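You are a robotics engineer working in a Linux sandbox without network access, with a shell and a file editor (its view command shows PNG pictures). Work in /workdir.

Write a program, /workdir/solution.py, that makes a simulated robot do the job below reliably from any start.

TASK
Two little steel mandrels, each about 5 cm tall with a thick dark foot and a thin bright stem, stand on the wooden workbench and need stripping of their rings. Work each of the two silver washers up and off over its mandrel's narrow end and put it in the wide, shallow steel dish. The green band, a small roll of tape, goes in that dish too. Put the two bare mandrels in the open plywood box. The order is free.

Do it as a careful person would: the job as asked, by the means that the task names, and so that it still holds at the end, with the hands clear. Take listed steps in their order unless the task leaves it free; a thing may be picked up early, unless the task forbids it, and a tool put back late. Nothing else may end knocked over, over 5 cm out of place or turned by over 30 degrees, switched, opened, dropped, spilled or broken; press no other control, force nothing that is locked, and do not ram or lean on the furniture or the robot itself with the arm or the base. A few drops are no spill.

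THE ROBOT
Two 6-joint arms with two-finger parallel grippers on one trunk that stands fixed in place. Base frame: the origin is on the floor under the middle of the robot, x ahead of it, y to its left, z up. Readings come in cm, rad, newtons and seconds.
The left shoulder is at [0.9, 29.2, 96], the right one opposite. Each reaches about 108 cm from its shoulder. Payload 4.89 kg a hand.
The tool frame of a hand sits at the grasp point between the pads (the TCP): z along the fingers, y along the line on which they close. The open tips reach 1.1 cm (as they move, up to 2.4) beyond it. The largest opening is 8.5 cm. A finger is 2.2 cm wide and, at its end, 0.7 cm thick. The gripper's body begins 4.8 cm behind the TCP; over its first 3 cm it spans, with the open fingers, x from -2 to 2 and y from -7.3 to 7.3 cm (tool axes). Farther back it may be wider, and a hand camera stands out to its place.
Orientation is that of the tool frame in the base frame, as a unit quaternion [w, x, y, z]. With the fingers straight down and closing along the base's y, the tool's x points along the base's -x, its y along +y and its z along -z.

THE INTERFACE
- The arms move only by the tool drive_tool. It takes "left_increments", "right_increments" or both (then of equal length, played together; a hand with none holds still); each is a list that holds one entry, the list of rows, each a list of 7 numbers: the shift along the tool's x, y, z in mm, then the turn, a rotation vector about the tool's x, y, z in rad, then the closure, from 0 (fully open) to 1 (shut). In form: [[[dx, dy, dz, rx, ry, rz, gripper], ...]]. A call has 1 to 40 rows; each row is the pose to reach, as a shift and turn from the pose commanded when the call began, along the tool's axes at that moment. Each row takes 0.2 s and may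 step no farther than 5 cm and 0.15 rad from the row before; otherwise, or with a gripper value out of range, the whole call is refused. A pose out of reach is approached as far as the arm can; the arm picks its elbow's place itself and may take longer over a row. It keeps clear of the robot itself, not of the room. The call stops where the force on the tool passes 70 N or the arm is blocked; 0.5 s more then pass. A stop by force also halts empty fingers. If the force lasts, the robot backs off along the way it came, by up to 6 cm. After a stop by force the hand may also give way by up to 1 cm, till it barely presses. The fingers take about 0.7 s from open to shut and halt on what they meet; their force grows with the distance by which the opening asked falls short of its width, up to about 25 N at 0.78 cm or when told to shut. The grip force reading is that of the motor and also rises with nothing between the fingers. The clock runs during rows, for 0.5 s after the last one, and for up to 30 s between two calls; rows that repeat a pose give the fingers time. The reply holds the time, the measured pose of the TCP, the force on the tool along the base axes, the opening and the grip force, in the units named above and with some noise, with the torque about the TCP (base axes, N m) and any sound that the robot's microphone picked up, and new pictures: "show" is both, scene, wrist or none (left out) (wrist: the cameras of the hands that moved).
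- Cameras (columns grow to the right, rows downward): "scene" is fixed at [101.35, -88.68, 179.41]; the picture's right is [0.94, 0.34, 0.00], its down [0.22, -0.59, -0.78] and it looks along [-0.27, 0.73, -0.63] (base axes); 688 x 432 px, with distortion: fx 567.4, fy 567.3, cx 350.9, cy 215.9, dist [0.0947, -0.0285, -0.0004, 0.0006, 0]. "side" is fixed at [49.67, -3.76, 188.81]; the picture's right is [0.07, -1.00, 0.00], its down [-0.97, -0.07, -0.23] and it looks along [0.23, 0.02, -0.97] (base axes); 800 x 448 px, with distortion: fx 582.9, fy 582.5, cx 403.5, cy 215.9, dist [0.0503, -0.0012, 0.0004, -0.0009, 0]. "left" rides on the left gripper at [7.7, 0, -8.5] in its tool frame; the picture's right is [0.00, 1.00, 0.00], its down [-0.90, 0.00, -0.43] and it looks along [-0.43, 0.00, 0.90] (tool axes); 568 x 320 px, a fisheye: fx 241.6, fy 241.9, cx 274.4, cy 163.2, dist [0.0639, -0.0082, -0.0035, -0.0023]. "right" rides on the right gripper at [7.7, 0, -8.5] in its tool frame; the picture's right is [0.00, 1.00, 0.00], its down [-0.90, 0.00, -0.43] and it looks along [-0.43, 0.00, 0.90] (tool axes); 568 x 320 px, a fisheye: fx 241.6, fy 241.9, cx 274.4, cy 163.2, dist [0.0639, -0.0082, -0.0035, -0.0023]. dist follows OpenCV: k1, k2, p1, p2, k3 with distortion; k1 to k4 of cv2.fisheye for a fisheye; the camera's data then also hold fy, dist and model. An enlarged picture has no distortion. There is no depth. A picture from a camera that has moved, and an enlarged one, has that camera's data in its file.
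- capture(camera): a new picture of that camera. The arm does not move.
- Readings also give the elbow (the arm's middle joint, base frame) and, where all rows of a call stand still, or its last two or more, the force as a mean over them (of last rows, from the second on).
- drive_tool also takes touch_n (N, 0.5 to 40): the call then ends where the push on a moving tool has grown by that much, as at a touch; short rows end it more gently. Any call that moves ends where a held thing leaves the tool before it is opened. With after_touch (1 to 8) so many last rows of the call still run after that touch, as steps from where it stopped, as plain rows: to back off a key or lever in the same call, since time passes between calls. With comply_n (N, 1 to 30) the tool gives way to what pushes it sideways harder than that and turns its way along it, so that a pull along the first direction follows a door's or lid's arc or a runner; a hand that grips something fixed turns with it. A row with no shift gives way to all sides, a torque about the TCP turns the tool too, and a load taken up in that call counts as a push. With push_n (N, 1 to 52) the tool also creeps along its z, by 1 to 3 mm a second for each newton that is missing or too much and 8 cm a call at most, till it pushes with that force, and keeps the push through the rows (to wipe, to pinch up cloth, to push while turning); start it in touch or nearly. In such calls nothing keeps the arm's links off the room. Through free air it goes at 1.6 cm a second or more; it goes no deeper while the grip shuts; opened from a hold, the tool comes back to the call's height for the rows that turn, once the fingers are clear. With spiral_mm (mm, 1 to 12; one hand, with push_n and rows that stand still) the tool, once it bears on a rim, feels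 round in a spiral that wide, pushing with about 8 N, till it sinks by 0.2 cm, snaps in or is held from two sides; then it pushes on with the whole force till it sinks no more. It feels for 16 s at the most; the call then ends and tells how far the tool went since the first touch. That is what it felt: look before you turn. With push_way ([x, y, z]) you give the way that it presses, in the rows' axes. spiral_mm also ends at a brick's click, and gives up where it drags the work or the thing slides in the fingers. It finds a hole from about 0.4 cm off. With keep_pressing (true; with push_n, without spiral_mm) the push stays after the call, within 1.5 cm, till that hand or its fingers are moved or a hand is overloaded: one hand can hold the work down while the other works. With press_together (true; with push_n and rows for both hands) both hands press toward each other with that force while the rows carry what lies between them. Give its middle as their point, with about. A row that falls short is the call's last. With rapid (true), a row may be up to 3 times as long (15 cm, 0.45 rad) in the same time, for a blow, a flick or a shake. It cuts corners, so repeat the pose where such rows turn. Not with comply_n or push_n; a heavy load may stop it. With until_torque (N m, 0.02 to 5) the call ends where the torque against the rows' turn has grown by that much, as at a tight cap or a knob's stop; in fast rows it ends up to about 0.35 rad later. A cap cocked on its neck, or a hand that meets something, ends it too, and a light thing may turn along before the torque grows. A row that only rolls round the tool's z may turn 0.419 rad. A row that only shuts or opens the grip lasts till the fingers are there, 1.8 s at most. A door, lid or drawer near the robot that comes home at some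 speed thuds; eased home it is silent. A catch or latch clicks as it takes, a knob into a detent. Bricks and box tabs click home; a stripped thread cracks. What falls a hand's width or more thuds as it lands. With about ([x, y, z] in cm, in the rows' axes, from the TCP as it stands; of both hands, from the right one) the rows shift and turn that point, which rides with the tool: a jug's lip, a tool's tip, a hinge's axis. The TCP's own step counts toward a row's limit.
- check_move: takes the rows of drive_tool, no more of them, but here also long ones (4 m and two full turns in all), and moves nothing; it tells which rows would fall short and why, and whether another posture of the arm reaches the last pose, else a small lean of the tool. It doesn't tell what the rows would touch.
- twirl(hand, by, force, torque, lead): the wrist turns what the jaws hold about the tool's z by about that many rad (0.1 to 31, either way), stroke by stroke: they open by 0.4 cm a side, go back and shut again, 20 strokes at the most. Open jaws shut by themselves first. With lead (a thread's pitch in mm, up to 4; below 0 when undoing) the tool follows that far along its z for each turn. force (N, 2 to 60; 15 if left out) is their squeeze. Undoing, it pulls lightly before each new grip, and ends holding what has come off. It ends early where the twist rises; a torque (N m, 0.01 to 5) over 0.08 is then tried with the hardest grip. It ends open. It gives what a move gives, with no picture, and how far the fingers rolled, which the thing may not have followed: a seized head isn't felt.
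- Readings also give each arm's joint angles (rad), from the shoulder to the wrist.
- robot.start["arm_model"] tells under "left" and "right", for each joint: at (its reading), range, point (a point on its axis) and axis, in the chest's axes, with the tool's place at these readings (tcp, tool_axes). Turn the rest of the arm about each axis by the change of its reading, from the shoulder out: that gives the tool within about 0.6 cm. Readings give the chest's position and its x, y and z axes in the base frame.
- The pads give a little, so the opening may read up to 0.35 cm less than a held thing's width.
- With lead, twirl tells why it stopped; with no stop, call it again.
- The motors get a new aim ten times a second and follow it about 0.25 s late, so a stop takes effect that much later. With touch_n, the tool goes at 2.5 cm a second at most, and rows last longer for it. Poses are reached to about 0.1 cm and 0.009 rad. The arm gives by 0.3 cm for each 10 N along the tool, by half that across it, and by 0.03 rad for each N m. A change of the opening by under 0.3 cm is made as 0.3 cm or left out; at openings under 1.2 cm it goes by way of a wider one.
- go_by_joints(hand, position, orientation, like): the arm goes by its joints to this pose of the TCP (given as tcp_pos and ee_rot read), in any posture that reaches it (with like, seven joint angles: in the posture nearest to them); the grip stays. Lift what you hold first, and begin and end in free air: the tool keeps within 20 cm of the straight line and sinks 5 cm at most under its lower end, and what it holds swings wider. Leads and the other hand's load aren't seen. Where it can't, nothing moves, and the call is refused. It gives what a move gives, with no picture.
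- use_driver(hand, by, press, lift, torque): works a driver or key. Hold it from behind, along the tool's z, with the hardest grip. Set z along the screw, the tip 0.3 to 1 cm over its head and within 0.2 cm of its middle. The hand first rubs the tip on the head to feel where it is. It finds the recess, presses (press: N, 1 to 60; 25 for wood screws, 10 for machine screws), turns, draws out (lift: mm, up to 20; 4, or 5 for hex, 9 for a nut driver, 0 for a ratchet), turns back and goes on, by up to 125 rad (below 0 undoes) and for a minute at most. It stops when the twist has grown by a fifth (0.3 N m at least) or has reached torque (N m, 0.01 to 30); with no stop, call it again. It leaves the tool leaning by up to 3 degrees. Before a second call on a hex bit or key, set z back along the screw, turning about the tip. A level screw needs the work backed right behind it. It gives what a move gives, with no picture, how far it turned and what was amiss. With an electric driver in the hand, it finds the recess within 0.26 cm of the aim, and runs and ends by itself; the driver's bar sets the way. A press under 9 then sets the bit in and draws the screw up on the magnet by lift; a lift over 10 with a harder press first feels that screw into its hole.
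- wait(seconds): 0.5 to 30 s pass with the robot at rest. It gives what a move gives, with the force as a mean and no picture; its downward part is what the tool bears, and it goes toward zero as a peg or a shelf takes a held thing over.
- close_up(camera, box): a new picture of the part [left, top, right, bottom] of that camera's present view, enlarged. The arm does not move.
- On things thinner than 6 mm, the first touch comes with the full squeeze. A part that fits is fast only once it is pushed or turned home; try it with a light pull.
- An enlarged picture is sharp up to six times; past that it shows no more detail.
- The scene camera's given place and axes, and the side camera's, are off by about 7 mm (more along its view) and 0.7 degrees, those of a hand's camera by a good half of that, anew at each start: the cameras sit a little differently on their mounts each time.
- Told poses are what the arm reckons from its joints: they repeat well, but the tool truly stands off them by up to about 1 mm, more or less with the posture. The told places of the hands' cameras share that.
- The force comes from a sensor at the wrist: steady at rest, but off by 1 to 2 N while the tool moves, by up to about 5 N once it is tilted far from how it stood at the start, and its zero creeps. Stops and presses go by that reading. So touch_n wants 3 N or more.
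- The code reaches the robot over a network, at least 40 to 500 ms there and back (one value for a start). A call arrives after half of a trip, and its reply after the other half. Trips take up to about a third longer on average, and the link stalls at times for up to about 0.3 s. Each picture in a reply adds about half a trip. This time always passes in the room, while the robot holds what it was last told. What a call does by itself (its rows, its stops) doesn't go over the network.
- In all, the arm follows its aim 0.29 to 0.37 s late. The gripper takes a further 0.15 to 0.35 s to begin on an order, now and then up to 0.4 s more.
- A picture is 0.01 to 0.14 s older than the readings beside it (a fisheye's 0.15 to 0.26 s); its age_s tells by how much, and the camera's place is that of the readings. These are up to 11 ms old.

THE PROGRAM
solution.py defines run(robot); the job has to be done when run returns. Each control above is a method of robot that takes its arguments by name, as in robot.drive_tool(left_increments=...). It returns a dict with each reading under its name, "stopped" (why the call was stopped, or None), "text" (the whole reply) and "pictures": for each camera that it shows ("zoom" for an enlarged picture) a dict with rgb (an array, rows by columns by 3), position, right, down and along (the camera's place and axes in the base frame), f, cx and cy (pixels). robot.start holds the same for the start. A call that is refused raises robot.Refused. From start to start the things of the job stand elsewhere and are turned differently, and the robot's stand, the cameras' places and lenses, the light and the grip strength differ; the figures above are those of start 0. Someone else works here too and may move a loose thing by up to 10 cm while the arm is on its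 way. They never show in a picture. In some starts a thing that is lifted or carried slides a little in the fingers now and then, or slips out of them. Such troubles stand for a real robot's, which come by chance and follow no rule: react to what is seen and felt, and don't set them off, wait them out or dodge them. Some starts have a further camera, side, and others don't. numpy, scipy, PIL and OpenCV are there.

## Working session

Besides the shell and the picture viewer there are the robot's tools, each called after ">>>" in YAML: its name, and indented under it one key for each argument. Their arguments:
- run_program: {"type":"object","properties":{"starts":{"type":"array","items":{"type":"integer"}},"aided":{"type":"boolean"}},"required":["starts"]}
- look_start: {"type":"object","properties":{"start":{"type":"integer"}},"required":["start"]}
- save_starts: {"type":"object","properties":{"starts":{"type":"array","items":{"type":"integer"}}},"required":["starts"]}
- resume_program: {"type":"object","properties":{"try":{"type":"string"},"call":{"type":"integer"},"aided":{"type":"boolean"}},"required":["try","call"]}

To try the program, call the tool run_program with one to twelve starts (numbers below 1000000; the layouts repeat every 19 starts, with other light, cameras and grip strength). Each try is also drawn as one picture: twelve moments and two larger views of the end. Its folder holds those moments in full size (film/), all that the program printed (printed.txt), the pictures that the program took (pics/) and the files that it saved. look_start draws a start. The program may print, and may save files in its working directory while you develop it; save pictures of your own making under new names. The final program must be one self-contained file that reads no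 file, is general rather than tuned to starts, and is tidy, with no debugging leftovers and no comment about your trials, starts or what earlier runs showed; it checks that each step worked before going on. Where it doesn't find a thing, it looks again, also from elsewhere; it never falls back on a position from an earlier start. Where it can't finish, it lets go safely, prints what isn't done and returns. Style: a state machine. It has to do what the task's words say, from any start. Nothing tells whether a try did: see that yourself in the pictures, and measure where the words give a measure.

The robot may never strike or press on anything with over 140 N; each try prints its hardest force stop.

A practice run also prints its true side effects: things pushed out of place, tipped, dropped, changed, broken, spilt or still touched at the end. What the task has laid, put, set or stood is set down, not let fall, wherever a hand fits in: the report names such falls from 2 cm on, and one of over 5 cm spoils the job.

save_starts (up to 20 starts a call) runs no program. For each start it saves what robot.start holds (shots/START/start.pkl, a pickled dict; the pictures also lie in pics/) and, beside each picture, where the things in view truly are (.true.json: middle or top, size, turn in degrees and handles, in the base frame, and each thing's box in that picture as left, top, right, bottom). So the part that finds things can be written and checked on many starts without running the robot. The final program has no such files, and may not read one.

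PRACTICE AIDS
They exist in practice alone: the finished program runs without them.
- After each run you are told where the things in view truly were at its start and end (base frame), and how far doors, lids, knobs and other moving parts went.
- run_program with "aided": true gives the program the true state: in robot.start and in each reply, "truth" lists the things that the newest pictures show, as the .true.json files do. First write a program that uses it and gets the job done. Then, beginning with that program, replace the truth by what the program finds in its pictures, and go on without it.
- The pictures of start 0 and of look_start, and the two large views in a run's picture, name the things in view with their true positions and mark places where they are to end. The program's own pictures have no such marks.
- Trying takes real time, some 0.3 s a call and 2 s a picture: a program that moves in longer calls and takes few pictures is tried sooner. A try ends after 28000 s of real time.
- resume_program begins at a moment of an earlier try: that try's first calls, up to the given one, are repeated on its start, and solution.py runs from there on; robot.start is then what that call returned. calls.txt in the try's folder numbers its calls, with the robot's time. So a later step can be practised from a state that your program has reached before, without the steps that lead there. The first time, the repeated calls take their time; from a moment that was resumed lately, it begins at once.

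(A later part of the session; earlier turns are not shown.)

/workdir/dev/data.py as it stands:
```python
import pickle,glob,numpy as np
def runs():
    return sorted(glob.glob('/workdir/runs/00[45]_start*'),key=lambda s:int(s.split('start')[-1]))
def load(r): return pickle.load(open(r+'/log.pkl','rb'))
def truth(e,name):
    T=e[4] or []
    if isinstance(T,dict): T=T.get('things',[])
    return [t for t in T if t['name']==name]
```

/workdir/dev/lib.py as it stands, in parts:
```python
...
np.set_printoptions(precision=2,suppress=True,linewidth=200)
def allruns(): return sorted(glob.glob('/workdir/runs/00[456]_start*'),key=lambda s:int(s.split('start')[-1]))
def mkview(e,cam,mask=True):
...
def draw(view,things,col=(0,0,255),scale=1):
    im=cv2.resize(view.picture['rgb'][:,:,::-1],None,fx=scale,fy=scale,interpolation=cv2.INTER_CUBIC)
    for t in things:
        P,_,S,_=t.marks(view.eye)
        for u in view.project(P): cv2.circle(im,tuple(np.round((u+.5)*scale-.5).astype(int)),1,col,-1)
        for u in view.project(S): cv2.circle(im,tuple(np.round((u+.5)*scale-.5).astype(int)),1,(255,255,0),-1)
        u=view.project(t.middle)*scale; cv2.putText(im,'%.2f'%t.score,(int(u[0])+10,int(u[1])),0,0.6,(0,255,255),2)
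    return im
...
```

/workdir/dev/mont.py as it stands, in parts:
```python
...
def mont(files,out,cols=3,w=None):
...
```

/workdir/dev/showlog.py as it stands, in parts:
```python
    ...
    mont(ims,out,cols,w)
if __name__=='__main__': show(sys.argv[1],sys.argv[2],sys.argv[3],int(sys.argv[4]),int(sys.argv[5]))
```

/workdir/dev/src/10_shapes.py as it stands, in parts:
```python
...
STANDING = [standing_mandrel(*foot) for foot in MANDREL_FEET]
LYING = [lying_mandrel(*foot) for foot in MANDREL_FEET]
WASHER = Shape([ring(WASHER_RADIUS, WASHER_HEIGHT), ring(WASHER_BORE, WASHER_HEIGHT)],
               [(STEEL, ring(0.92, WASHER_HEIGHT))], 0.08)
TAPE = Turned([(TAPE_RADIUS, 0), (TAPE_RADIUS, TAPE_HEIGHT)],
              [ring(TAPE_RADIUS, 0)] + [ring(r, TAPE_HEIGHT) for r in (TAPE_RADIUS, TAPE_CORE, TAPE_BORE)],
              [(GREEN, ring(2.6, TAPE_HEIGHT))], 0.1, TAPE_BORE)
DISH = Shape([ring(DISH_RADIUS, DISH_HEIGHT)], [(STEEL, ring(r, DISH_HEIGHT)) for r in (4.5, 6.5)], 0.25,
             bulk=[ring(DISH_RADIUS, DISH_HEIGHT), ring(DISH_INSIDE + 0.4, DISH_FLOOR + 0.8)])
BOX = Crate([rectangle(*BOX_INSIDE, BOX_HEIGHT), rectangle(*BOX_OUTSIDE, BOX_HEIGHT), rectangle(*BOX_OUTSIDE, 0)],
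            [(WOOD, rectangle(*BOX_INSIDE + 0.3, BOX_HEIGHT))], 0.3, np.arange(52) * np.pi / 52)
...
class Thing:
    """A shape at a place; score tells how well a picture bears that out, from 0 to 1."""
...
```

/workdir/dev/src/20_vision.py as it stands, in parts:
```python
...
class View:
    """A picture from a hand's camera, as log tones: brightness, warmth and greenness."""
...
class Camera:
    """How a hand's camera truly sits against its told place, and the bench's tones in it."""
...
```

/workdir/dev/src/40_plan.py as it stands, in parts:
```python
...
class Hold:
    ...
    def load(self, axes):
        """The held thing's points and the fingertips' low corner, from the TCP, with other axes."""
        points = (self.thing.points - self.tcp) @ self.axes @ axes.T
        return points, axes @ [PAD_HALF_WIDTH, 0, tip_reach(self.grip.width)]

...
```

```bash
            self.carry_to(landing)
            shift = self.follow(container, self.arm.look())
            if shift is None:
                view = self.view_from_above(self.bench.things[container][0].place, 32, [self.arm])
                if view is None or self.follow(container, view) is None:
                    self.bench.things[container].clear()
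                    break
            elif shift < 0.8:
                self.carry_to(plan_stowing(self.bench, self.kind, self.hold, self.shunned) or landing)
                return State.LOWER
        return State.SET_ASIDE

    def set_aside(self):
        """Choose a bare spot on the bench for a part that this hand can't stow."""
        between_arms = np.array([72.0, 0.0, self.bench.height])
        self.arm.move([*self.arm.tcp[:2], max(self.arm.tcp[2], self.bench.height + 13)], step=1)
        view = self.view_from_above(between_arms, 30, [self.arm])
        spots = [spot for spot in self.bench.bare_spots(view, between_arms)
                 if all(apart(spot, other) > 2 for other in self.shunned)]
        landing = plan_set_down(self.bench, self.hold, np.array(spots), between_arms)
        if landing is None:
            return State.FINISH
        self.carry_to(landing)
        return State.LOWER

    def lower(self):
        """Lower the part till it is felt to rest, at about the height at which it should."""
        _, spot, tcp, attitude = self.landing
        self.shunned.append(spot)
        if (self.arm.move(tcp + 1.2 * UP, attitude, 0.5, touch_n=5)
                or not self.arm.move(tcp - 2 * UP, attitude, 0.2, touch_n=4)):
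            raise Setback('it did not come to rest where it should')
        return State.RELEASE

    def release(self):
        arm = self.arm
        arm.set_fingers(self.hold.opening)
        arm.move(self.hold.raised(arm.tcp, arm.axes, self.bench.height + HIGHEST_CARRY), step=0.8)
        self.inspected = False
        return State.CHECK

    def check(self):
        """See the part lie where it was put; if it doesn't, it is missing and will be searched for."""
        self.last_seen = self.landing[1]
        self.find(self.arm.look(), self.kind, self.last_seen + UP, 4)
        return State.CHOOSE

    def recover(self):
        """After a setback, go up. Carry on with what is still held; look afresh for what is not."""
        arm = self.arm
        self.tries[self.kind] -= 1
        if not arm.held_width:
            if arm.opening < arm.width + 0.5:
                arm.set_fingers(arm.width + OPEN_BY)
            self.last_seen = arm.tcp + tip_reach(arm.width) * arm.axes[:, 2]
            self.bench.forget(self.target)
        arm.move([*arm.tcp[:2], max(arm.tcp[2], self.bench.height + HIGHEST_CARRY + 2)], step=0.8)
        if not arm.held_width:
            return State.CHOOSE
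        return State.CARRY if self.tries[self.kind] > 0 and self.bench.things[self.kind.container] else State.SET_ASIDE

    def inspect(self):
        """Count once more what lies in each container."""
        self.inspected = True
        for container in (BOXES, DISHES):
            view = self.bench.things[container] and self.view_from_above(self.bench.things[container][0].place, 26)
            if view and self.follow(container, view) is not None:
                floor = self.bench.things[container][0].middle
                for kind in PARTS:
                    if kind.container is container:
                        self.bench.things[kind] = self.bench.loose(kind)
                        self.find(view, kind, floor, 9, kind.count - len(self.bench.things[kind]))
        return State.CHOOSE

    def finish(self):
        """Let go of anything still held, take the hand away, and say what isn't done."""
        arm = self.arm
        try:
            if arm.held_width:
                arm.move([*arm.tcp[:2], self.bench.height], step=0.3, touch_n=4)
                arm.set_fingers(arm.width + OPEN_BY)
                arm.move([*arm.tcp[:2], self.bench.height + HIGHEST_CARRY + 2], step=0.8)
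            self.park(arm)
        except (Setback, arm.robot.Refused) as setback:
            print(f'finish: {setback}')
        short = {kind: kind.count - (len(self.bench.stowed(kind)) if self.bench else 0) for kind in PARTS}
        for kind, count in short.items():
            if count > 0:
                print(f'Not done: {count} {kind.name} not seen in the {kind.container.name}.')
        if not any(short.values()):
            print('Done: the washers and the tape are in the dish, and the mandrels in the box.')


def run(robot):
    Job(robot).run()
E
python - <<'E'
p='/workdir/dev/src/20_vision.py'; s=open(p).read()
a=s.index("def measure_camera"); b=s.index("def bench_height")
s=s[:a]+'''def measure_camera(view, pads):
    """Where a camera truly sits, from a picture of its own finger pads; None if they don't match."""
    view.hand = None
    matches = [scan(view, [replace(pads, place=pads.place + rise * UP)], 1.8)[0]
               for rise in np.arange(-2, 2.01, 0.1)]
    spread = np.array([0.5, 0.5, 0.5, 0.002, 0.002, 0.002])
    fits = [scan(view, [snap(view, match, view.eye, spread)], 0)[0]
            for match in sorted(matches, key=lambda match: -match.score)[:4]]
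    best = max(fits, key=lambda fit: fit.score)
    if best.score < 0.55:
        return None
    undo = pads.axes @ best.axes.T
    eye = undo @ (view.eye - best.place) + pads.place
    return Camera((eye - view.eye) @ view.axes, view.axes.T @ undo @ view.axes)


'''+s[b:]
open(p,'w').write(s)
E
cat > dev/debug_tail.py <<'E'


# ======== development only
import sys as _sys, pickle as _pickle, time as _time, traceback as _tb
np.set_printoptions(precision=2, suppress=True, linewidth=200)
_LOG = []; _EV = []
_NAMES = {WASHER: 'washer', TAPE: 'tape', DISH: 'dish', BOX: 'box', STANDING[0]: 'st16', STANDING[1]: 'st18', LYING[0]: 'ly16', LYING[1]: 'ly18'}
def _d(t): return (_NAMES.get(t.shape, '?'), t.place.round(2).tolist(), round(float(np.arctan2(t.axes[1, 0], t.axes[0, 0])), 2), round(float(t.score), 2))
def _instrument(job):
    drive = Arm.drive
    def drive2(self, rows, **o):
        try: return drive(self, rows, **o)
        finally: print('    drive', self.side, len(rows), o or '', self.tcp, np.round(self.attitude, 2), 'w %.2f/%.2f' % (self.opening, self.width), self.readings[self.side + '_wrist_force'], (self.readings['stopped'] or '')[:90], 't', self.readings['t'], flush=True)
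    Arm.drive = drive2
    init = View.__init__
    def init2(self, picture, camera, hand=None):
        init(self, picture, camera, hand); self.n = len(_LOG)
        _LOG.append(dict(pic={**picture, 'rgb': cv2.imencode('.png', picture['rgb'])[1]}, cam=(camera.shift, camera.twist, camera.wood), hand=hand, state=job._state, things=[]))
    View.__init__ = init2
    g = globals(); snap0 = g['snap']
    def snap2(view, thing, pivot, spread):
        fit = snap0(view, thing, pivot, spread)
        if thing.shape in _NAMES:
            t = scan(view, [fit], 0)[0]; print('      pic', view.n, 'guess %.2f' % thing.score, _d(t)); _LOG[view.n]['things'].append((_NAMES[t.shape], t.place, t.axes, t.score))
        return fit
    g['snap'] = snap2
    find = Bench.find
    def find2(self, arm, view, kind, point, span, count=1):
        t0 = _time.process_time(); r = find(self, arm, view, kind, point, span, count)
        _LOG[view.n].setdefault('finds', []).append((kind.name, point, span, count, self.height, [_d(t) for t in r]))
        print('   find', kind.name, 'pic', view.n, point, span, count, '->', len(r), 'cpu %.1f' % (_time.process_time() - t0))
        if len(r) < count and job._state != 'search': _EV.append('miss %s %s' % (job._state, kind.name))
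        return r
    Bench.find = find2
    for st in State:
        def wrap(name):
            f = getattr(job, name)
            def w():
                job._state = name; print(name.upper(), job.kind.name if job.kind else '', flush=True); t0 = _time.process_time()
                if name in ('search', 'set_aside'): _EV.append(name)
                try: return f()
                except Setback as e: _EV.append('%s/%s: %s' % (name, job.kind and job.kind.name, str(e)[:40])); raise
                finally:
                    if name == 'calibrate' and job.bench: print('  bench', job.bench.height, [(a.camera.shift, a.camera.wood) for a in job.arms])
                    if name == 'approach' and job.hold: print('  hold', job.hold.arm.side, job.hold.tcp, np.round(job.hold.attitude, 2), job.hold.grip.width)
                    if name in ('carry', 'set_aside') and job.landing: print('  landing', round(job.landing[0], 2), job.landing[1], job.landing[2], np.round(job.landing[3], 2))
                    print('  cpu %.1f' % (_time.process_time() - t0))
            setattr(job, name, w)
        wrap(st.name.lower())
def _scenario(job): pass
def run(robot):
    so = _sys.stdout; _sys.stdout = open('dbg.txt', 'w'); job = Job(robot); job._state = ''
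    _instrument(job); _scenario(job)
    try: job.run()
    except Exception: _tb.print_exc(file=so); _tb.print_exc(file=_sys.stdout)
    _sys.stdout.close(); _sys.stdout = so; _pickle.dump(_LOG, open('log.pkl', 'wb'))
    print(_EV, open('dbg.txt').read().split('FINISH')[-1].split('\n')[-3][:60])
E
cat > dev/build.sh <<'E'
#!/bin/bash
cd /workdir; cat dev/src/*.py > solution.py; for f in "$@"; do cat dev/$f.py >> solution.py; done; python -c "import ast;ast.parse(open('solution.py').read())" && wc -l solution.py
E
chmod +x dev/build.sh; dev/build.sh debug_tail; python - <<'E'
import pickle,glob
print({tuple(round(abs(x),1) for x in pickle.load(open(f,'rb'))[h+'_ee_rot']) for f in glob.glob('/workdir/shots/*/start.pkl') for h in('left','right')})
import numpy as np
P=np.array([[pickle.load(open(f,'rb'))[h+'_tcp_pos'] for h in('left','right')] for f in glob.glob('/workdir/shots/*/start.pkl')]); print(P.min(0),P.max(0))
E
```

```text
1151 solution.py
{(0.0, 0.0, 1.0, 0.0)}
[[ 37.84   8.64 116.65]
 [ 42.39 -32.56 116.13]] [[ 52.91  28.35 125.54]
 [ 52.47 -17.13 126.29]]
```

>>> run_program:
  starts: [0,4,16]

```text
start 0: the program ran to its end; ended at 293 s after 142 calls; force stops 0; side effects: none; picture: runs/007_start0/film.png
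truly, at the start (base frame, cm): washer middle [72.0, -3.0, 90.9], turned 180.0 degrees; steel parts dish middle [87.4, -9.1, 90.1], turned 87.0 degrees; washer middle [72.0, -19.0, 90.5], turned 180.0 degrees; insulating tape middle [71.2, -3.5, 88.9], turned 180.0 degrees; 18 mm dowel bit middle [71.9, -3.1, 90.5], turned 180.0 degrees; plywood box middle [88.2, 18.8, 91.1], turned -105.0 degrees; 16 mm dowel bit middle [72.0, -19.0, 90.2], turned 180.0 degrees; oil brush middle [65.0, -43.0, 88.8], turned -84.0 degrees
truly, at the end (base frame, cm): washer middle [85.5, -11.8, 89.5], turned 174.0 degrees; steel parts dish middle [87.4, -9.3, 90.1], turned 88.0 degrees; washer middle [86.8, -7.9, 89.5], turned -143.0 degrees; insulating tape middle [90.0, -10.8, 90.3], turned 139.0 degrees; 18 mm dowel bit middle [87.0, 21.4, 91.0], turned -161.0 degrees; plywood box middle [88.2, 18.8, 91.1], turned -105.0 degrees; 16 mm dowel bit middle [86.2, 16.5, 90.7], turned -147.0 degrees; vice jaw middle [58.5, 52.0, 95.0], slid to -0.0 (shut 0.0, open 8.0); vice screw bar middle [51.0, 52.0, 92.6], turned to -0.0 degrees (shut 0.0, open 200.0); oil brush middle [65.0, -43.0, 88.8], turned -84.0 degrees; oil dish middle [84.0, -43.0, 90.3], turned 180.0 degrees
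truly, parts that move: vice jaw slides from 0 (shut) to 80 (open) mm: -0 at the start, -0 to -0 on the way, -0 at the end; vice screw bar turns from 0 (shut) to 200 (open) degrees: -0 at the start, -0 to -0 on the way, -0 at the end
['search', 'miss carry steel dish', 'miss carry steel dish', 'search'] Done: the washers and the tape are in the dish, and the mand

start 4: the program ran to its end; ended at 587 s after 260 calls; force stops 0; side effects: none; picture: runs/007_start4/film.png
truly, at the start (base frame, cm): washer middle [77.0, 2.0, 90.9], turned 180.0 degrees; steel parts dish middle [90.2, 2.5, 90.1], turned 7.0 degrees; washer middle [77.0, -14.0, 90.5], turned 180.0 degrees; insulating tape middle [76.2, 1.5, 88.9], turned 180.0 degrees; 18 mm dowel bit middle [76.9, 1.9, 90.5], turned 180.0 degrees; plywood box middle [109.3, 35.1, 91.1], turned -148.0 degrees; 16 mm dowel bit middle [77.0, -14.0, 90.2], turned 180.0 degrees
truly, at the end (base frame, cm): washer middle [87.1, 2.6, 89.5], turned -178.0 degrees; steel parts dish middle [90.2, 2.5, 90.1], turned 7.0 degrees; washer middle [90.5, 2.8, 89.5], turned -166.0 degrees; insulating tape middle [72.1, -0.1, 88.9], turned -179.0 degrees; 18 mm dowel bit middle [104.9, 36.1, 91.0], turned -159.0 degrees; plywood box middle [109.3, 35.1, 91.1], turned -148.0 degrees; 16 mm dowel bit middle [104.1, 33.7, 90.7], turned -148.0 degrees; vice jaw middle [63.5, 57.0, 95.0], slid to -0.0 (shut 0.0, open 8.0); vice screw bar middle [56.0, 57.0, 92.6], turned to -0.0 degrees (shut 0.0, open 200.0); oil brush middle [70.0, -38.0, 88.8], turned -84.0 degrees
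truly, parts that move: vice jaw slides from 0 (shut) to 80 (open) mm: -0 at the start, -0 to -0 on the way, -0 at the end; vice screw bar turns from 0 (shut) to 200 (open) degrees: -0 at the start, -0 to -0 on the way, -0 at the end
['search', 'set_aside', 'set_aside', 'set_aside', 'set_aside', 'set_aside', 'set_aside', 'set_aside'] Not done: 1 roll of tape not seen in the steel dish.

start 16: the program ran to its end; ended at 469 s after 214 calls; force stops 0; side effects: none; picture: runs/007_start16/film.png
truly, at the start (base frame, cm): washer middle [72.0, -3.0, 90.9], turned 180.0 degrees; steel parts dish middle [87.0, -8.0, 90.1], turned 180.0 degrees; washer middle [72.0, -19.0, 90.5], turned 180.0 degrees; insulating tape middle [71.2, -3.5, 88.9], turned 180.0 degrees; 18 mm dowel bit middle [71.9, -3.0, 90.5], turned 180.0 degrees; plywood box middle [74.8, 11.7, 91.1], turned -5.0 degrees; 16 mm dowel bit middle [72.0, -19.0, 90.2], turned -180.0 degrees
truly, at the end (base frame, cm): washer middle [84.3, -11.4, 89.5], turned 147.0 degrees; steel parts dish middle [87.5, -8.5, 90.1], turned 177.0 degrees; washer middle [87.2, -7.2, 89.5], turned 180.0 degrees; insulating tape middle [89.4, -10.9, 90.3], turned 125.0 degrees; 18 mm dowel bit middle [78.7, 21.9, 91.0], turned 156.0 degrees; plywood box middle [80.0, 19.3, 91.1], turned 1.0 degrees; 16 mm dowel bit middle [78.2, 16.3, 90.7], turned -155.0 degrees; vice jaw middle [58.5, 52.0, 95.0], slid to -0.0 (shut 0.0, open 8.0); vice screw bar middle [51.0, 52.0, 92.6], turned to -0.0 degrees (shut 0.0, open 200.0); oil brush middle [65.0, -43.0, 88.8], turned -84.0 degrees; oil dish middle [84.0, -43.0, 90.3], turned 180.0 degrees
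truly, parts that move: vice jaw slides from 0 (shut) to 80 (open) mm: -0 at the start, -0 to -0 on the way, -0 at the end; vice screw bar turns from 0 (shut) to 200 (open) degrees: -0 at the start, -0 to -0 on the way, -0 at the end
['search', 'miss carry steel dish', 'miss carry steel dish', 'miss carry steel dish', 'miss carry steel dish', 'miss carry steel dish', 'miss carry steel dish', 'set_aside', 'lower/roll of tape: the thing slipped out of the fingers', 'search', 'search', 'miss approach mandrel', 'search', 'miss carry plywood box', 'miss carry plywood box', 'miss carry plywood box', 'set_aside'] Done: the washers and the tape are in the dish, and the mand
```

```bash
cd /workdir; cut -c1-200 runs/007_start0/dbg.txt | head -120
```

```text
CALIBRATE 
    drive left 5  [ 46.    11.5  118.23] [-0. -0.] w 3.80/3.84 [0.2, -0.1, 0.1]  t 2.8
    drive left 9  [ 66.    14.08 118.15] [-0. -0.] w 3.80/3.84 [0.4, 0.0, -0.4]  t 5.3
    drive left 12  [ 52.    39.9  118.18] [-0. -0.] w 3.80/3.84 [0.8, -0.3, 0.2]  t 13.1
    drive right 5  [ 49.95 -25.36 122.37] [-0. -0.] w 3.80/3.80 [-0.1, 0.1, 0.0]  t 15.7
    drive right 9  [ 66.03 -13.98 118.2 ] [-0. -0.] w 3.80/3.80 [-0.5, 0.7, -0.3]  t 18.3
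  bench 88.33346231567104 [(array([ 0.26, -0.39,  0.69]), array([5.03, 0.34, 0.01], dtype=float32)), (array([-0.25, -0.11, -0.91]), array([5.15, 0.35, 0.  ], dtype=float32))]
  cpu 10.0
CHOOSE 
  cpu 0.0
SEARCH washer
    drive right 6  [ 74.95  -9.98 117.82] [ 0.26 -0.  ] w 3.80/3.80 [0.2, 0.5, 0.7]  t 26.5
      pic 7 guess 0.94 ('dish', [86.75, -9.16, 88.32], -0.04, 0.94)
   find steel dish pic 6 [ 75.   -10.    90.33] 28 1 -> 1 cpu 0.3
      pic 8 guess 0.96 ('box', [87.9, 18.96, 87.88], 1.32, 0.95)
   find plywood box pic 6 [ 75.   -10.    90.33] 28 1 -> 1 cpu 3.5
      pic 9 guess 0.80 ('washer', [71.71, -3.03, 90.81], 0.06, 0.75)
      pic 10 guess 0.87 ('washer', [71.77, -19.09, 90.16], 0.03, 0.88)
   find washer pic 6 [ 75.   -10.    90.33] 28 2 -> 2 cpu 0.6
      pic 11 guess 0.83 ('tape', [70.92, -3.43, 87.78], 0.0, 0.81)
   find roll of tape pic 6 [ 75.   -10.    90.33] 28 1 -> 1 cpu 0.7
  cpu 5.1
CHOOSE washer
  cpu 0.0
APPROACH washer
    drive right 9  [71.79 -3.06 99.26] [0.37 0.01] w 3.80/3.80 [0.5, 0.5, 0.2]  t 37.4
      pic 13 guess 0.72 ('washer', [71.8, -3.04, 90.85], -0.03, 0.71)
   find washer pic 12 [71.71 -3.03 91.07] 3 1 -> 1 cpu 0.1
  hold right [71.8  -3.04 92.87] [0.37 0.  ] 2.4
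  cpu 5.0
GRASP washer
    drive right 3  [71.74 -2.98 99.28] [ 0.37 -0.  ] w 3.80/3.80 [0.2, 0.2, -0.1]  t 41.8
    drive right 14 {'touch_n': 5} [71.8  -3.   93.71] [ 0.37 -0.01] w 3.80/3.80 [-0.2, 0.4, 0.6]  t 45.3
    drive right 8 {'touch_n': 4} [71.79 -3.07 92.84] [0.37 0.  ] w 3.80/3.80 [0.6, 0.1, 0.5]  t 47.7
    drive right 5  [71.79 -3.07 92.85] [0.37 0.  ] w 1.40/2.36 [0.4, 0.7, 0.7]  t 49.9
  cpu 0.0
LIFT washer
    drive right 10 {'touch_n': 12} [71.82 -3.1  95.83] [0.37 0.  ] w 1.40/2.36 [0.6, 1.4, -0.5]  t 52.7
  cpu 0.0
CARRY washer
    drive right 3  [71.81 -3.11 96.41] [0.37 0.  ] w 1.40/2.36 [0.3, 0.7, -0.2]  t 54.6
    drive right 10  [84.76 -9.31 96.48] [ 0.22 -0.  ] w 1.40/2.36 [-0.2, 0.7, 0.3]  t 57.4
      pic 14 guess 0.78 ('dish', [87.12, -9.17, 88.12], -0.01, 0.77)
   find steel dish pic 14 [86.75 -9.16 91.44] 1 1 -> 1 cpu 0.1
    drive right 4  [ 85.22 -11.49  96.2 ] [ 0.21 -0.  ] w 1.40/2.36 [-0.1, 0.5, 0.3]  t 59.8
  landing 0.68 [ 85.15 -11.48  89.47] [ 85.15 -11.48  91.89] [0.21 0.  ]
  cpu 1.2
LOWER washer
    drive right 9 {'touch_n': 5} [ 85.14 -11.44  93.07] [0.21 0.  ] w 1.40/2.36 [0.2, 0.7, 0.0]  t 62.3
    drive right 18 {'touch_n': 4} [ 85.17 -11.47  91.72] [0.21 0.01] w 1.40/2.36 [-0.3, 0.0, 0.3]  t 66.3
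  cpu 0.0
RELEASE washer
    drive right 5  [ 85.17 -11.48  91.71] [0.21 0.  ] w 3.80/3.76 [0.1, 0.6, 0.5]  t 68.5
    drive right 15  [ 85.14 -11.48 101.55] [0.21 0.  ] w 3.80/3.76 [0.1, 0.5, -0.7]  t 72.2
  cpu 0.0
CHECK washer
      pic 16 guess 0.77 ('washer', [85.28, -11.54, 89.31], -0.04, 0.79)
   find washer pic 15 [ 85.15 -11.48  90.47] 4 1 -> 1 cpu 0.1
  cpu 0.1
CHOOSE washer
  cpu 0.0
APPROACH washer
    drive right 8  [ 71.7  -19.07  99.18] [ 0.15 -0.  ] w 3.80/3.76 [0.0, 0.9, -0.1]  t 77.6
      pic 18 guess 0.79 ('washer', [71.92, -18.94, 90.26], 0.01, 0.79)
   find washer pic 17 [ 71.77 -19.09  90.42] 3 1 -> 1 cpu 0.1
  hold right [ 71.92 -18.94  92.28] [0.15 0.  ] 2.4
  cpu 5.2
GRASP washer
    drive right 3  [ 72.03 -18.98  99.3 ] [ 0.16 -0.  ] w 3.80/3.76 [0.1, 0.5, -0.2]  t 82.0
    drive right 15 {'touch_n': 5} [ 71.93 -18.95  93.11] [0.16 0.01] w 3.80/3.76 [-0.2, 0.5, 0.7]  t 85.8
    drive right 8 {'touch_n': 4} [ 71.94 -18.93  92.3 ] [ 0.15 -0.  ] w 3.80/3.76 [-0.2, 0.9, 0.5]  t 88.1
    drive right 5  [ 71.93 -18.93  92.25] [ 0.15 -0.  ] w 1.40/2.36 [-0.2, 0.7, 0.8]  t 90.7
  cpu 0.0
LIFT washer
    drive right 10 {'touch_n': 12} [ 71.92 -18.94  95.21] [ 0.15 -0.  ] w 1.40/2.36 [-0.2, 0.2, 0.0]  t 93.5
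  cpu 0.0
CARRY washer
    drive right 4  [ 71.91 -18.93  96.16] [ 0.15 -0.  ] w 1.40/2.36 [0.6, 0.4, -0.2]  t 95.7
    drive right 11  [83.31 -7.69 96.21] [-0.33 -0.  ] w 1.40/2.36 [0.1, 0.1, 0.1]  t 98.6
      pic 19 guess 0.35 ('dish', [87.21, -9.1, 88.28], 0.01, 0.3)
   find steel dish pic 19 [87.12 -9.17 91.25] 1 1 -> 0 cpu 0.0
      pic 19 guess 0.35 ('dish', [87.19, -9.08, 88.22], -0.05, 0.33)
   find steel dish pic 19 [87.12 -9.17 91.25] 14 1 -> 0 cpu 0.1
    drive right 8  [ 83.85  -9.98 113.3 ] [0.23 0.17] w 1.40/2.36 [0.1, 1.4, -0.3]  t 101.3
      pic 21 guess 0.90 ('dish', [87.17, -9.09, 87.88], 0.01, 0.89)
   find steel dish pic 20 [87.12 -9.17 91.25] 1 1 -> 1 cpu 0.1
    drive right 11  [86.7  -8.52 96.27] [0.87 0.17] w 1.40/2.36 [0.5, 0.9, 0.5]  t 105.2
      pic 22 guess 0.85 ('dish', [87.15, -9.34, 88.16], -0.04, 0.87)
   find steel dish pic 22 [87.17 -9.09 91.  ] 1 1 -> 1 cpu 0.1
    drive right 3  [86.8  -8.06 96.41] [0.87 0.17] w 1.40/2.36 [0.4, 1.1, 0.3]  t 107.4
  landing 1.1 [86.9  -7.88 89.51] [86.7  -8.1  92.07] [0.86 0.17]
  cpu 2.0
LOWER washer
    drive right 9 {'touch_n': 5} [86.65 -8.08 93.28] [0.86 0.17] w 1.40/2.36 [0.3, 1.3, 0.6]  t 110.0
    drive right 19 {'touch_n': 4} [86.65 -8.07 91.87] [0.86 0.17] w 1.40/2.36 [0.0, 0.9, 1.4]  t 114.0
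  cpu 0.0
RELEASE washer
    drive right 5  [86.65 -8.07 91.87] [0.86 0.17] w 3.80/3.84 [-0.1, 0.7, 1.0]  t 116.2
    drive right 15  [ 86.66  -8.11 101.67] [0.86 0.17] w 3.80/3.84 [0.5, 1.3, 0.1]  t 120.0
  cpu 0.0
CHECK washer
      pic 24 guess 0.75 ('washer', [86.75, -8.04, 89.54], 0.01, 0.75)
   find washer pic 23 [86.9  -7.88 90.51] 4 1 -> 1 cpu 0.1
  cpu 0.1
CHOOSE washer
  cpu 0.0
APPROACH roll of tape
    drive right 8  [70.88 -3.51 98.99] [0.37 0.35] w 7.64/7.65 [1.2, 1.4, 0.0]  t 124.3
      pic 26 guess 0.78 ('tape', [71.04, -3.51, 87.92], -0.01, 0.78)
   find roll of tape pic 25 [70.92 -3.43 88.72] 3 1 -> 1 cpu 0.2
  hold right [70.95 -3.54 90.44] [0.37 0.35] 6.24
  cpu 3.3
GRASP roll of tape
    drive right 3  [70.89 -3.51 98.98] [0.36 0.35] w 7.64/7.65 [0.9, 1.3, -0.1]  t 127.7
    drive right 18 {'touch_n': 5} [70.95 -3.57 91.21] [0.37 0.35] w 7.64/7.65 [-0.2, 1.8, -0.1]  t 132.1
    drive right 8 {'touch_n': 4} [70.95 -3.58 90.44] [0.36 0.35] w 7.64/7.65 [0.5, 2.4, 0.9]  t 134.5
    drive right 5  [70.95 -3.57 90.45] [0.36 0.35] w 5.24/6.12 [0.3, 2.0, 0.3]  t 136.7
  cpu 0.0
LIFT roll of tape
    drive right 5  [70.94 -3.56 90.84] [0.36 0.35] w 5.24/6.12 [0.3, 2.1, -0.9]  t 138.5
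```

```bash
cd /workdir; cat > dev/pics.py <<'E'
from lib import *
NAMES={'washer':WASHER,'tape':TAPE,'dish':DISH,'box':BOX,'st16':STANDING[0],'st18':STANDING[1],'ly16':LYING[0],'ly18':LYING[1]}
def loadlog(run): return pickle.load(open('/workdir/runs/'+run+'/log.pkl','rb'))
def view_of(e):
    return View({**e['pic'],'rgb':cv2.imdecode(e['pic']['rgb'],1)},Camera(*e['cam']),e['hand'])
def pic(e,n,marks=True):
    v=view_of(e); im=draw(v,[Thing(NAMES[k],p,a,s) for k,p,a,s in e['things']] if marks else [])
    cv2.putText(im,f"{n} {e['state']}",(4,22),0,0.7,(0,255,255),2); return im
if __name__=='__main__':
    ims=[]
    for a in sys.argv[3:]:
        run,ns=a.split(':'); L=loadlog(run)
        ims+=[pic(L[int(n)],n) for n in ns.split(',')]
    mont(ims,'/workdir/view/a.png',int(sys.argv[1]),int(sys.argv[2]))
E
grep -v "^  cpu\|CHOOSE" runs/007_start16/dbg.txt | awk '/APPROACH roll/{f=1} f' | cut -c1-175 | sed 's/    drive/ d/' | head -120
```

```text
APPROACH roll of tape
 d right 10  [70.97 -3.53 99.7 ] [1.11 0.36] w 7.64/7.64 [-1.7, -0.5, -1.8]  t 129.3
      pic 24 guess 0.52 ('tape', [70.66, -3.82, 88.92], 0.24, 0.61)
   find roll of tape pic 23 [70.97 -3.48 88.74] 3 1 -> 1 cpu 0.1
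  hold left [70.63 -4.   91.47] [1.04 0.52] 6.24
APPROACH roll of tape
 d right 18  [ 52.07 -39.93 119.41] [-0.   -0.01] w 7.64/7.64 [-0.8, 0.5, 0.2]  t 137.0
 d left 20  [70.56 -3.96 99.82] [1.04 0.52] w 7.64/7.67 [0.0, 1.2, 0.7]  t 142.0
      pic 26 guess 0.47 ('tape', [70.76, -4.24, 89.03], -0.03, 0.51)
   find roll of tape pic 25 [70.66 -3.82 89.86] 3 1 -> 1 cpu 0.2
  hold left [70.64 -4.33 91.58] [0.79 0.52] 6.24
GRASP roll of tape
 d left 5  [70.74 -4.33 99.85] [0.79 0.52] w 7.64/7.67 [-1.1, 1.2, -0.3]  t 146.1
 d left 17 {'touch_n': 5} [70.63 -4.38 92.38] [0.79 0.52] w 7.64/7.67 [-0.7, 0.0, 0.8]  t 150.4
 d left 8 {'touch_n': 4} [70.61 -4.31 91.54] [0.79 0.52] w 7.64/7.67 [-0.8, 1.1, 0.4]  t 152.9
 d left 5  [70.6  -4.32 91.56] [0.79 0.52] w 5.24/6.01 [-0.7, 1.1, 0.7]  t 156.5
LIFT roll of tape
 d left 10 {'touch_n': 12} [70.57 -4.29 94.57] [0.79 0.52] w 5.24/6.01 [-0.3, 0.4, -1.7]  t 159.5
CARRY roll of tape
 d left 9  [70.57 -4.3  99.5 ] [0.79 0.51] w 5.24/6.01 [-0.7, 0.8, -0.6]  t 162.3
 d left 13  [89.6  -8.84 99.46] [-0.41  0.52] w 5.24/6.01 [-0.9, 0.1, -1.2]  t 165.8
   find steel dish pic 27 [86.91 -7.64 91.79] 1 1 -> 0 cpu 0.0
   find steel dish pic 27 [86.91 -7.64 91.79] 14 1 -> 0 cpu 0.1
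 d left 9  [ 78.28  -3.78 115.87] [-0.41  0.35] w 5.24/6.01 [0.0, 0.5, -1.1]  t 168.9
      pic 29 guess 0.58 ('dish', [86.85, -7.71, 88.13], 0.02, 0.72)
   find steel dish pic 28 [86.91 -7.64 91.79] 1 1 -> 1 cpu 0.1
 d left 13  [89.52 -9.69 99.88] [-0.42  0.51] w 5.24/6.01 [-1.1, -0.2, -0.5]  t 173.4
      pic 30 guess 0.27 ('dish', [84.94, -7.29, 89.04], 0.03, 0.28)
   find steel dish pic 30 [86.85 -7.71 91.25] 1 1 -> 0 cpu 0.1
      pic 30 guess 0.28 ('dish', [85.0, -7.52, 89.13], -0.01, 0.22)
   find steel dish pic 30 [86.85 -7.71 91.25] 14 1 -> 0 cpu 0.1
 d left 9  [ 78.11  -3.86 115.83] [-0.42  0.35] w 5.24/6.01 [0.5, -0.1, -0.8]  t 176.7
      pic 32 guess 0.57 ('dish', [86.8, -7.67, 88.22], -0.06, 0.7)
   find steel dish pic 31 [86.85 -7.71 91.25] 1 1 -> 1 cpu 0.1
 d left 13  [89.5  -9.64 99.88] [-0.41  0.51] w 5.24/6.01 [-0.9, 0.3, -0.5]  t 181.0
      pic 33 guess 0.28 ('dish', [84.81, -7.25, 89.14], -0.01, 0.28)
   find steel dish pic 33 [86.8  -7.67 91.35] 1 1 -> 0 cpu 0.1
      pic 33 guess 0.29 ('dish', [84.81, -7.25, 89.14], -0.01, 0.28)
   find steel dish pic 33 [86.8  -7.67 91.35] 14 1 -> 0 cpu 0.1
 d left 9  [ 78.08  -3.83 115.88] [-0.42  0.35] w 5.24/6.01 [-1.2, 0.3, -1.3]  t 184.3
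      pic 35 guess 0.56 ('dish', [86.91, -7.77, 88.07], 0.11, 0.73)
   find steel dish pic 34 [86.8  -7.67 91.35] 1 1 -> 1 cpu 0.1
  landing 6.73 [89.66 -9.72 89.57] [89.51 -9.64 92.24] [-0.42  0.52]
SET_ASIDE roll of tape
 d left 3  [ 78.1   -3.83 115.85] [-0.42  0.35] w 5.24/6.01 [-0.6, 0.5, -0.4]  t 186.5
 d left 5  [ 73.49  -0.6  110.68] [-0.41 -0.  ] w 5.24/6.01 [0.6, 0.6, -0.5]  t 188.4
 d left 13  [ 67.41  -4.66 100.72] [0.8  0.52] w 5.24/6.01 [-0.1, 1.0, -0.3]  t 192.6
  landing 1.63 [67.5 -4.5 89.2] [67.38 -4.62 91.86] [0.8  0.52]
LOWER roll of tape
 d left 18 {'touch_n': 5} [67.34 -4.67 93.13] [0.79 0.52] w 5.24/6.01 [-2.1, 0.0, 2.8]  t 197.1
 d left 19 {'touch_n': 4} [67.42 -4.62 92.3 ] [0.8  0.52] w 5.24/5.12 [-0.5, 0.3, 2.3]  t 200.8
lower: the thing slipped out of the fingers
RECOVER roll of tape
 d left 5  [67.41 -4.61 92.24] [0.8  0.52] w 6.52/6.53 [-0.4, 0.7, 0.2]  t 203.1
 d left 15  [ 67.4   -4.62 101.98] [0.8  0.52] w 6.52/6.53 [-0.3, 0.4, -0.4]  t 207.1
SEARCH roll of tape
 d left 14  [ 69.73  -4.86 108.71] [-0.47  0.  ] w 6.52/6.53 [0.6, 0.3, -0.1]  t 210.8
      pic 38 guess 0.91 ('tape', [68.08, -2.44, 88.03], -0.12, 0.97)
   find roll of tape pic 37 [68.03 -3.97 91.2 ] 15 1 -> 1 cpu 0.5
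APPROACH roll of tape
 d left 16  [68.06 -2.65 99.93] [1.04 0.52] w 7.64/7.72 [-0.2, 0.3, 0.6]  t 217.2
      pic 40 guess 0.55 ('tape', [67.64, -3.88, 89.13], -0.0, 0.56)
   find roll of tape pic 39 [68.08 -2.44 88.97] 3 1 -> 1 cpu 0.2
  hold left [68.   -2.6  90.59] [1.05 0.52] 6.24
APPROACH roll of tape
 d left 19  [ 51.81  39.87 119.3 ] [ 0.01 -0.  ] w 7.64/7.72 [0.5, 0.5, -0.8]  t 224.0
 d right 17  [67.6  -3.9  99.82] [0.87 0.35] w 7.64/7.64 [-2.7, -1.4, -1.6]  t 228.3
      pic 42 guess 0.60 ('tape', [68.02, -3.09, 88.63], -0.03, 0.74)
   find roll of tape pic 41 [67.64 -3.88 90.07] 3 1 -> 1 cpu 0.2
  hold right [67.93 -3.02 90.88] [1.14 0.  ] 6.24
GRASP roll of tape
 d right 6  [67.9  -3.08 99.58] [1.14 0.  ] w 7.64/7.64 [-0.9, -0.4, -0.3]  t 232.6
 d right 18 {'touch_n': 5} [67.94 -3.01 91.65] [ 1.13 -0.  ] w 7.64/7.64 [-1.1, -0.4, 0.0]  t 237.1
 d right 8 {'touch_n': 4} [67.94 -3.04 90.94] [ 1.13 -0.  ] w 7.64/7.64 [-0.8, -0.4, 0.7]  t 239.6
 d right 5  [67.93 -3.03 90.98] [1.13 0.01] w 5.24/6.19 [-0.6, -0.1, 1.4]  t 241.9
LIFT roll of tape
 d right 10 {'touch_n': 12} [67.96 -2.99 93.91] [1.13 0.01] w 5.24/6.19 [-1.0, -0.5, -0.7]  t 244.8
CARRY roll of tape
 d right 10  [67.97 -2.99 99.51] [ 1.13 -0.  ] w 5.24/6.19 [-0.7, -0.8, -0.1]  t 247.8
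 d right 15  [88.94 -9.96 99.56] [-0.34  0.17] w 5.24/6.19 [-1.3, -0.7, -0.4]  t 251.7
      pic 43 guess 0.42 ('dish', [87.28, -8.42, 89.1], 0.04, 0.46)
   find steel dish pic 43 [86.91 -7.77 91.2 ] 1 1 -> 1 cpu 0.0
 d right 7  [ 88.67 -10.85  97.96] [0.24 0.17] w 5.24/6.19 [-1.7, -0.5, -0.7]  t 254.5
  landing 6.48 [ 88.83 -10.83  90.45] [ 88.61 -10.86  93.2 ] [0.25 0.17]
LOWER roll of tape
 d right 10 {'touch_n': 5} [ 88.64 -10.86  94.39] [0.25 0.18] w 5.24/6.19 [-1.5, -1.3, -0.4]  t 257.5
 d right 18 {'touch_n': 4} [ 88.6  -10.8   93.41] [0.25 0.17] w 5.24/6.19 [-2.8, 1.5, 0.4]  t 261.2
RELEASE roll of tape
 d right 5  [ 88.58 -10.78  93.42] [0.25 0.17] w 7.64/7.64 [-2.4, 0.5, -0.8]  t 263.6
 d right 13  [ 88.56 -10.91 101.93] [0.25 0.17] w 7.64/7.67 [-1.1, -1.0, -0.9]  t 267.1
CHECK roll of tape
      pic 45 guess 0.76 ('tape', [89.03, -10.99, 89.75], -0.3, 0.82)
   find roll of tape pic 44 [ 88.83 -10.83  91.45] 4 1 -> 1 cpu 0.2
SEARCH mandrel
 d right 6  [ 82.02 -12.36 111.93] [0.22 0.35] w 7.64/7.67 [-2.0, -1.0, -1.4]  t 270.1
      pic 47 guess 0.37 ('ly18', [84.03, -2.83, 90.66], -2.59, 0.35)
      pic 48 guess 0.42 ('ly16', [87.01, -14.58, 89.77], 2.94, 0.41)
      pic 49 guess 0.32 ('ly16', [90.27, -2.89, 90.11], -0.29, 0.31)
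      pic 50 guess 0.31 ('ly18', [83.34, -11.06, 91.02], 1.05, 0.3)
      pic 51 guess 0.34 ('ly18', [84.1, -13.55, 89.73], 2.64, 0.32)
   find mandrel pic 46 [ 88.83 -10.83  91.2 ] 15 2 -> 0 cpu 3.9
 d right 6  [ 74.99 -10.01 118.66] [0.26 0.01] w 7.64/7.67 [-0.7, -0.3, -0.5]  t 278.4
      pic 53 guess 0.51 ('st18', [63.48, -12.98, 86.71], 0.04, 0.48)
      pic 54 guess 0.77 ('st16', [71.75, -19.1, 88.1], -0.09, 0.73)
   find mandrel pic 52 [ 75.  -10.   91.2] 28 2 -> 2 cpu 4.9
APPROACH mandrel
 d right 10  [ 63.18 -13.12 100.15] [0.27 0.  ] w 2.28/2.29 [-0.2, 0.2, 0.5]  t 289.1
   find mandrel pic 55 [ 63.48 -12.98  89.26] 3 1 -> 0 cpu 0.4
  hold right [ 63.23 -13.07  92.2 ] [0.27 0.  ] 0.88
SEARCH mandrel
 d right 5  [ 65.44 -12.42 108.66] [ 0.26 -0.01] w 2.28/2.29 [-0.8, -0.5, -0.7]  t 291.8
      pic 57 guess 0.41 ('st16', [62.61, -13.16, 89.73], -0.01, 0.41)
      pic 58 guess 0.50 ('st18', [72.33, -2.75, 87.88], 0.15, 0.53)
   find mandrel pic 56 [ 63.48 -12.98  91.2 ] 15 1 -> 1 cpu 3.2
APPROACH mandrel
 d right 10  [ 72.66  -2.52 100.17] [1.12 0.  ] w 2.28/2.29 [-0.8, 0.1, -0.1]  t 301.1
      pic 60 guess 0.62 ('st18', [72.46, -2.68, 88.23], -0.01, 0.69)
   find mandrel pic 59 [72.33 -2.75 90.43] 3 1 -> 1 cpu 0.4
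  hold right [72.44 -2.72 93.73] [1.12 0.  ] 0.88
GRASP mandrel
```

```bash
cd /workdir/dev; python pics.py 4 420 007_start16:23,24,26,27,30,40,42,43,53,57,58,60 007_start0:14,19,22,13; grep -n "plywood" ../runs/007_start16/dbg.txt | cut -c1-150;  grep -n "'box'" ../runs/007_start16/dbg.txt | cut -c1-150
```

```text
16:   find plywood box pic 6 [ 75.  -10.   91.2] 28 1 -> 1 cpu 3.1
265:   find plywood box pic 61 [74.54 10.62 92.21] 1 1 -> 0 cpu 0.0
270:   find plywood box pic 61 [74.54 10.62 92.21] 14 1 -> 0 cpu 1.7
272:   find plywood box pic 62 [74.54 10.62 92.21] 1 1 -> 0 cpu 0.0
274:   find plywood box pic 62 [74.54 10.62 92.21] 14 1 -> 1 cpu 1.0
317:   find plywood box pic 69 [79.71 18.75 91.69] 1 1 -> 1 cpu 0.2
354:   find plywood box pic 74 [79.73 19.36 91.4 ] 1 1 -> 1 cpu 0.1
376:   find plywood box pic 77 [79.95 18.62 92.47] 1 1 -> 1 cpu 0.1
15:      pic 8 guess 0.81 ('box', [74.54, 10.62, 89.06], 3.06, 0.8)
266:      pic 61 guess 0.48 ('box', [79.87, 19.31, 87.85], 0.03, 0.56)
267:      pic 61 guess 0.49 ('box', [78.02, 20.97, 88.25], 1.6, 0.51)
268:      pic 61 guess 0.44 ('box', [70.57, 18.16, 88.74], 0.0, 0.39)
269:      pic 61 guess 0.46 ('box', [68.99, 20.67, 89.47], 1.57, 0.42)
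273:      pic 63 guess 0.93 ('box', [79.71, 18.75, 88.54], 0.02, 0.93)
316:      pic 69 guess 0.62 ('box', [79.73, 19.36, 88.25], 0.0, 0.85)
353:      pic 74 guess 0.71 ('box', [79.95, 18.62, 89.32], 0.01, 0.68)
375:      pic 77 guess 0.62 ('box', [80.37, 19.36, 88.27], 0.01, 0.86)
```

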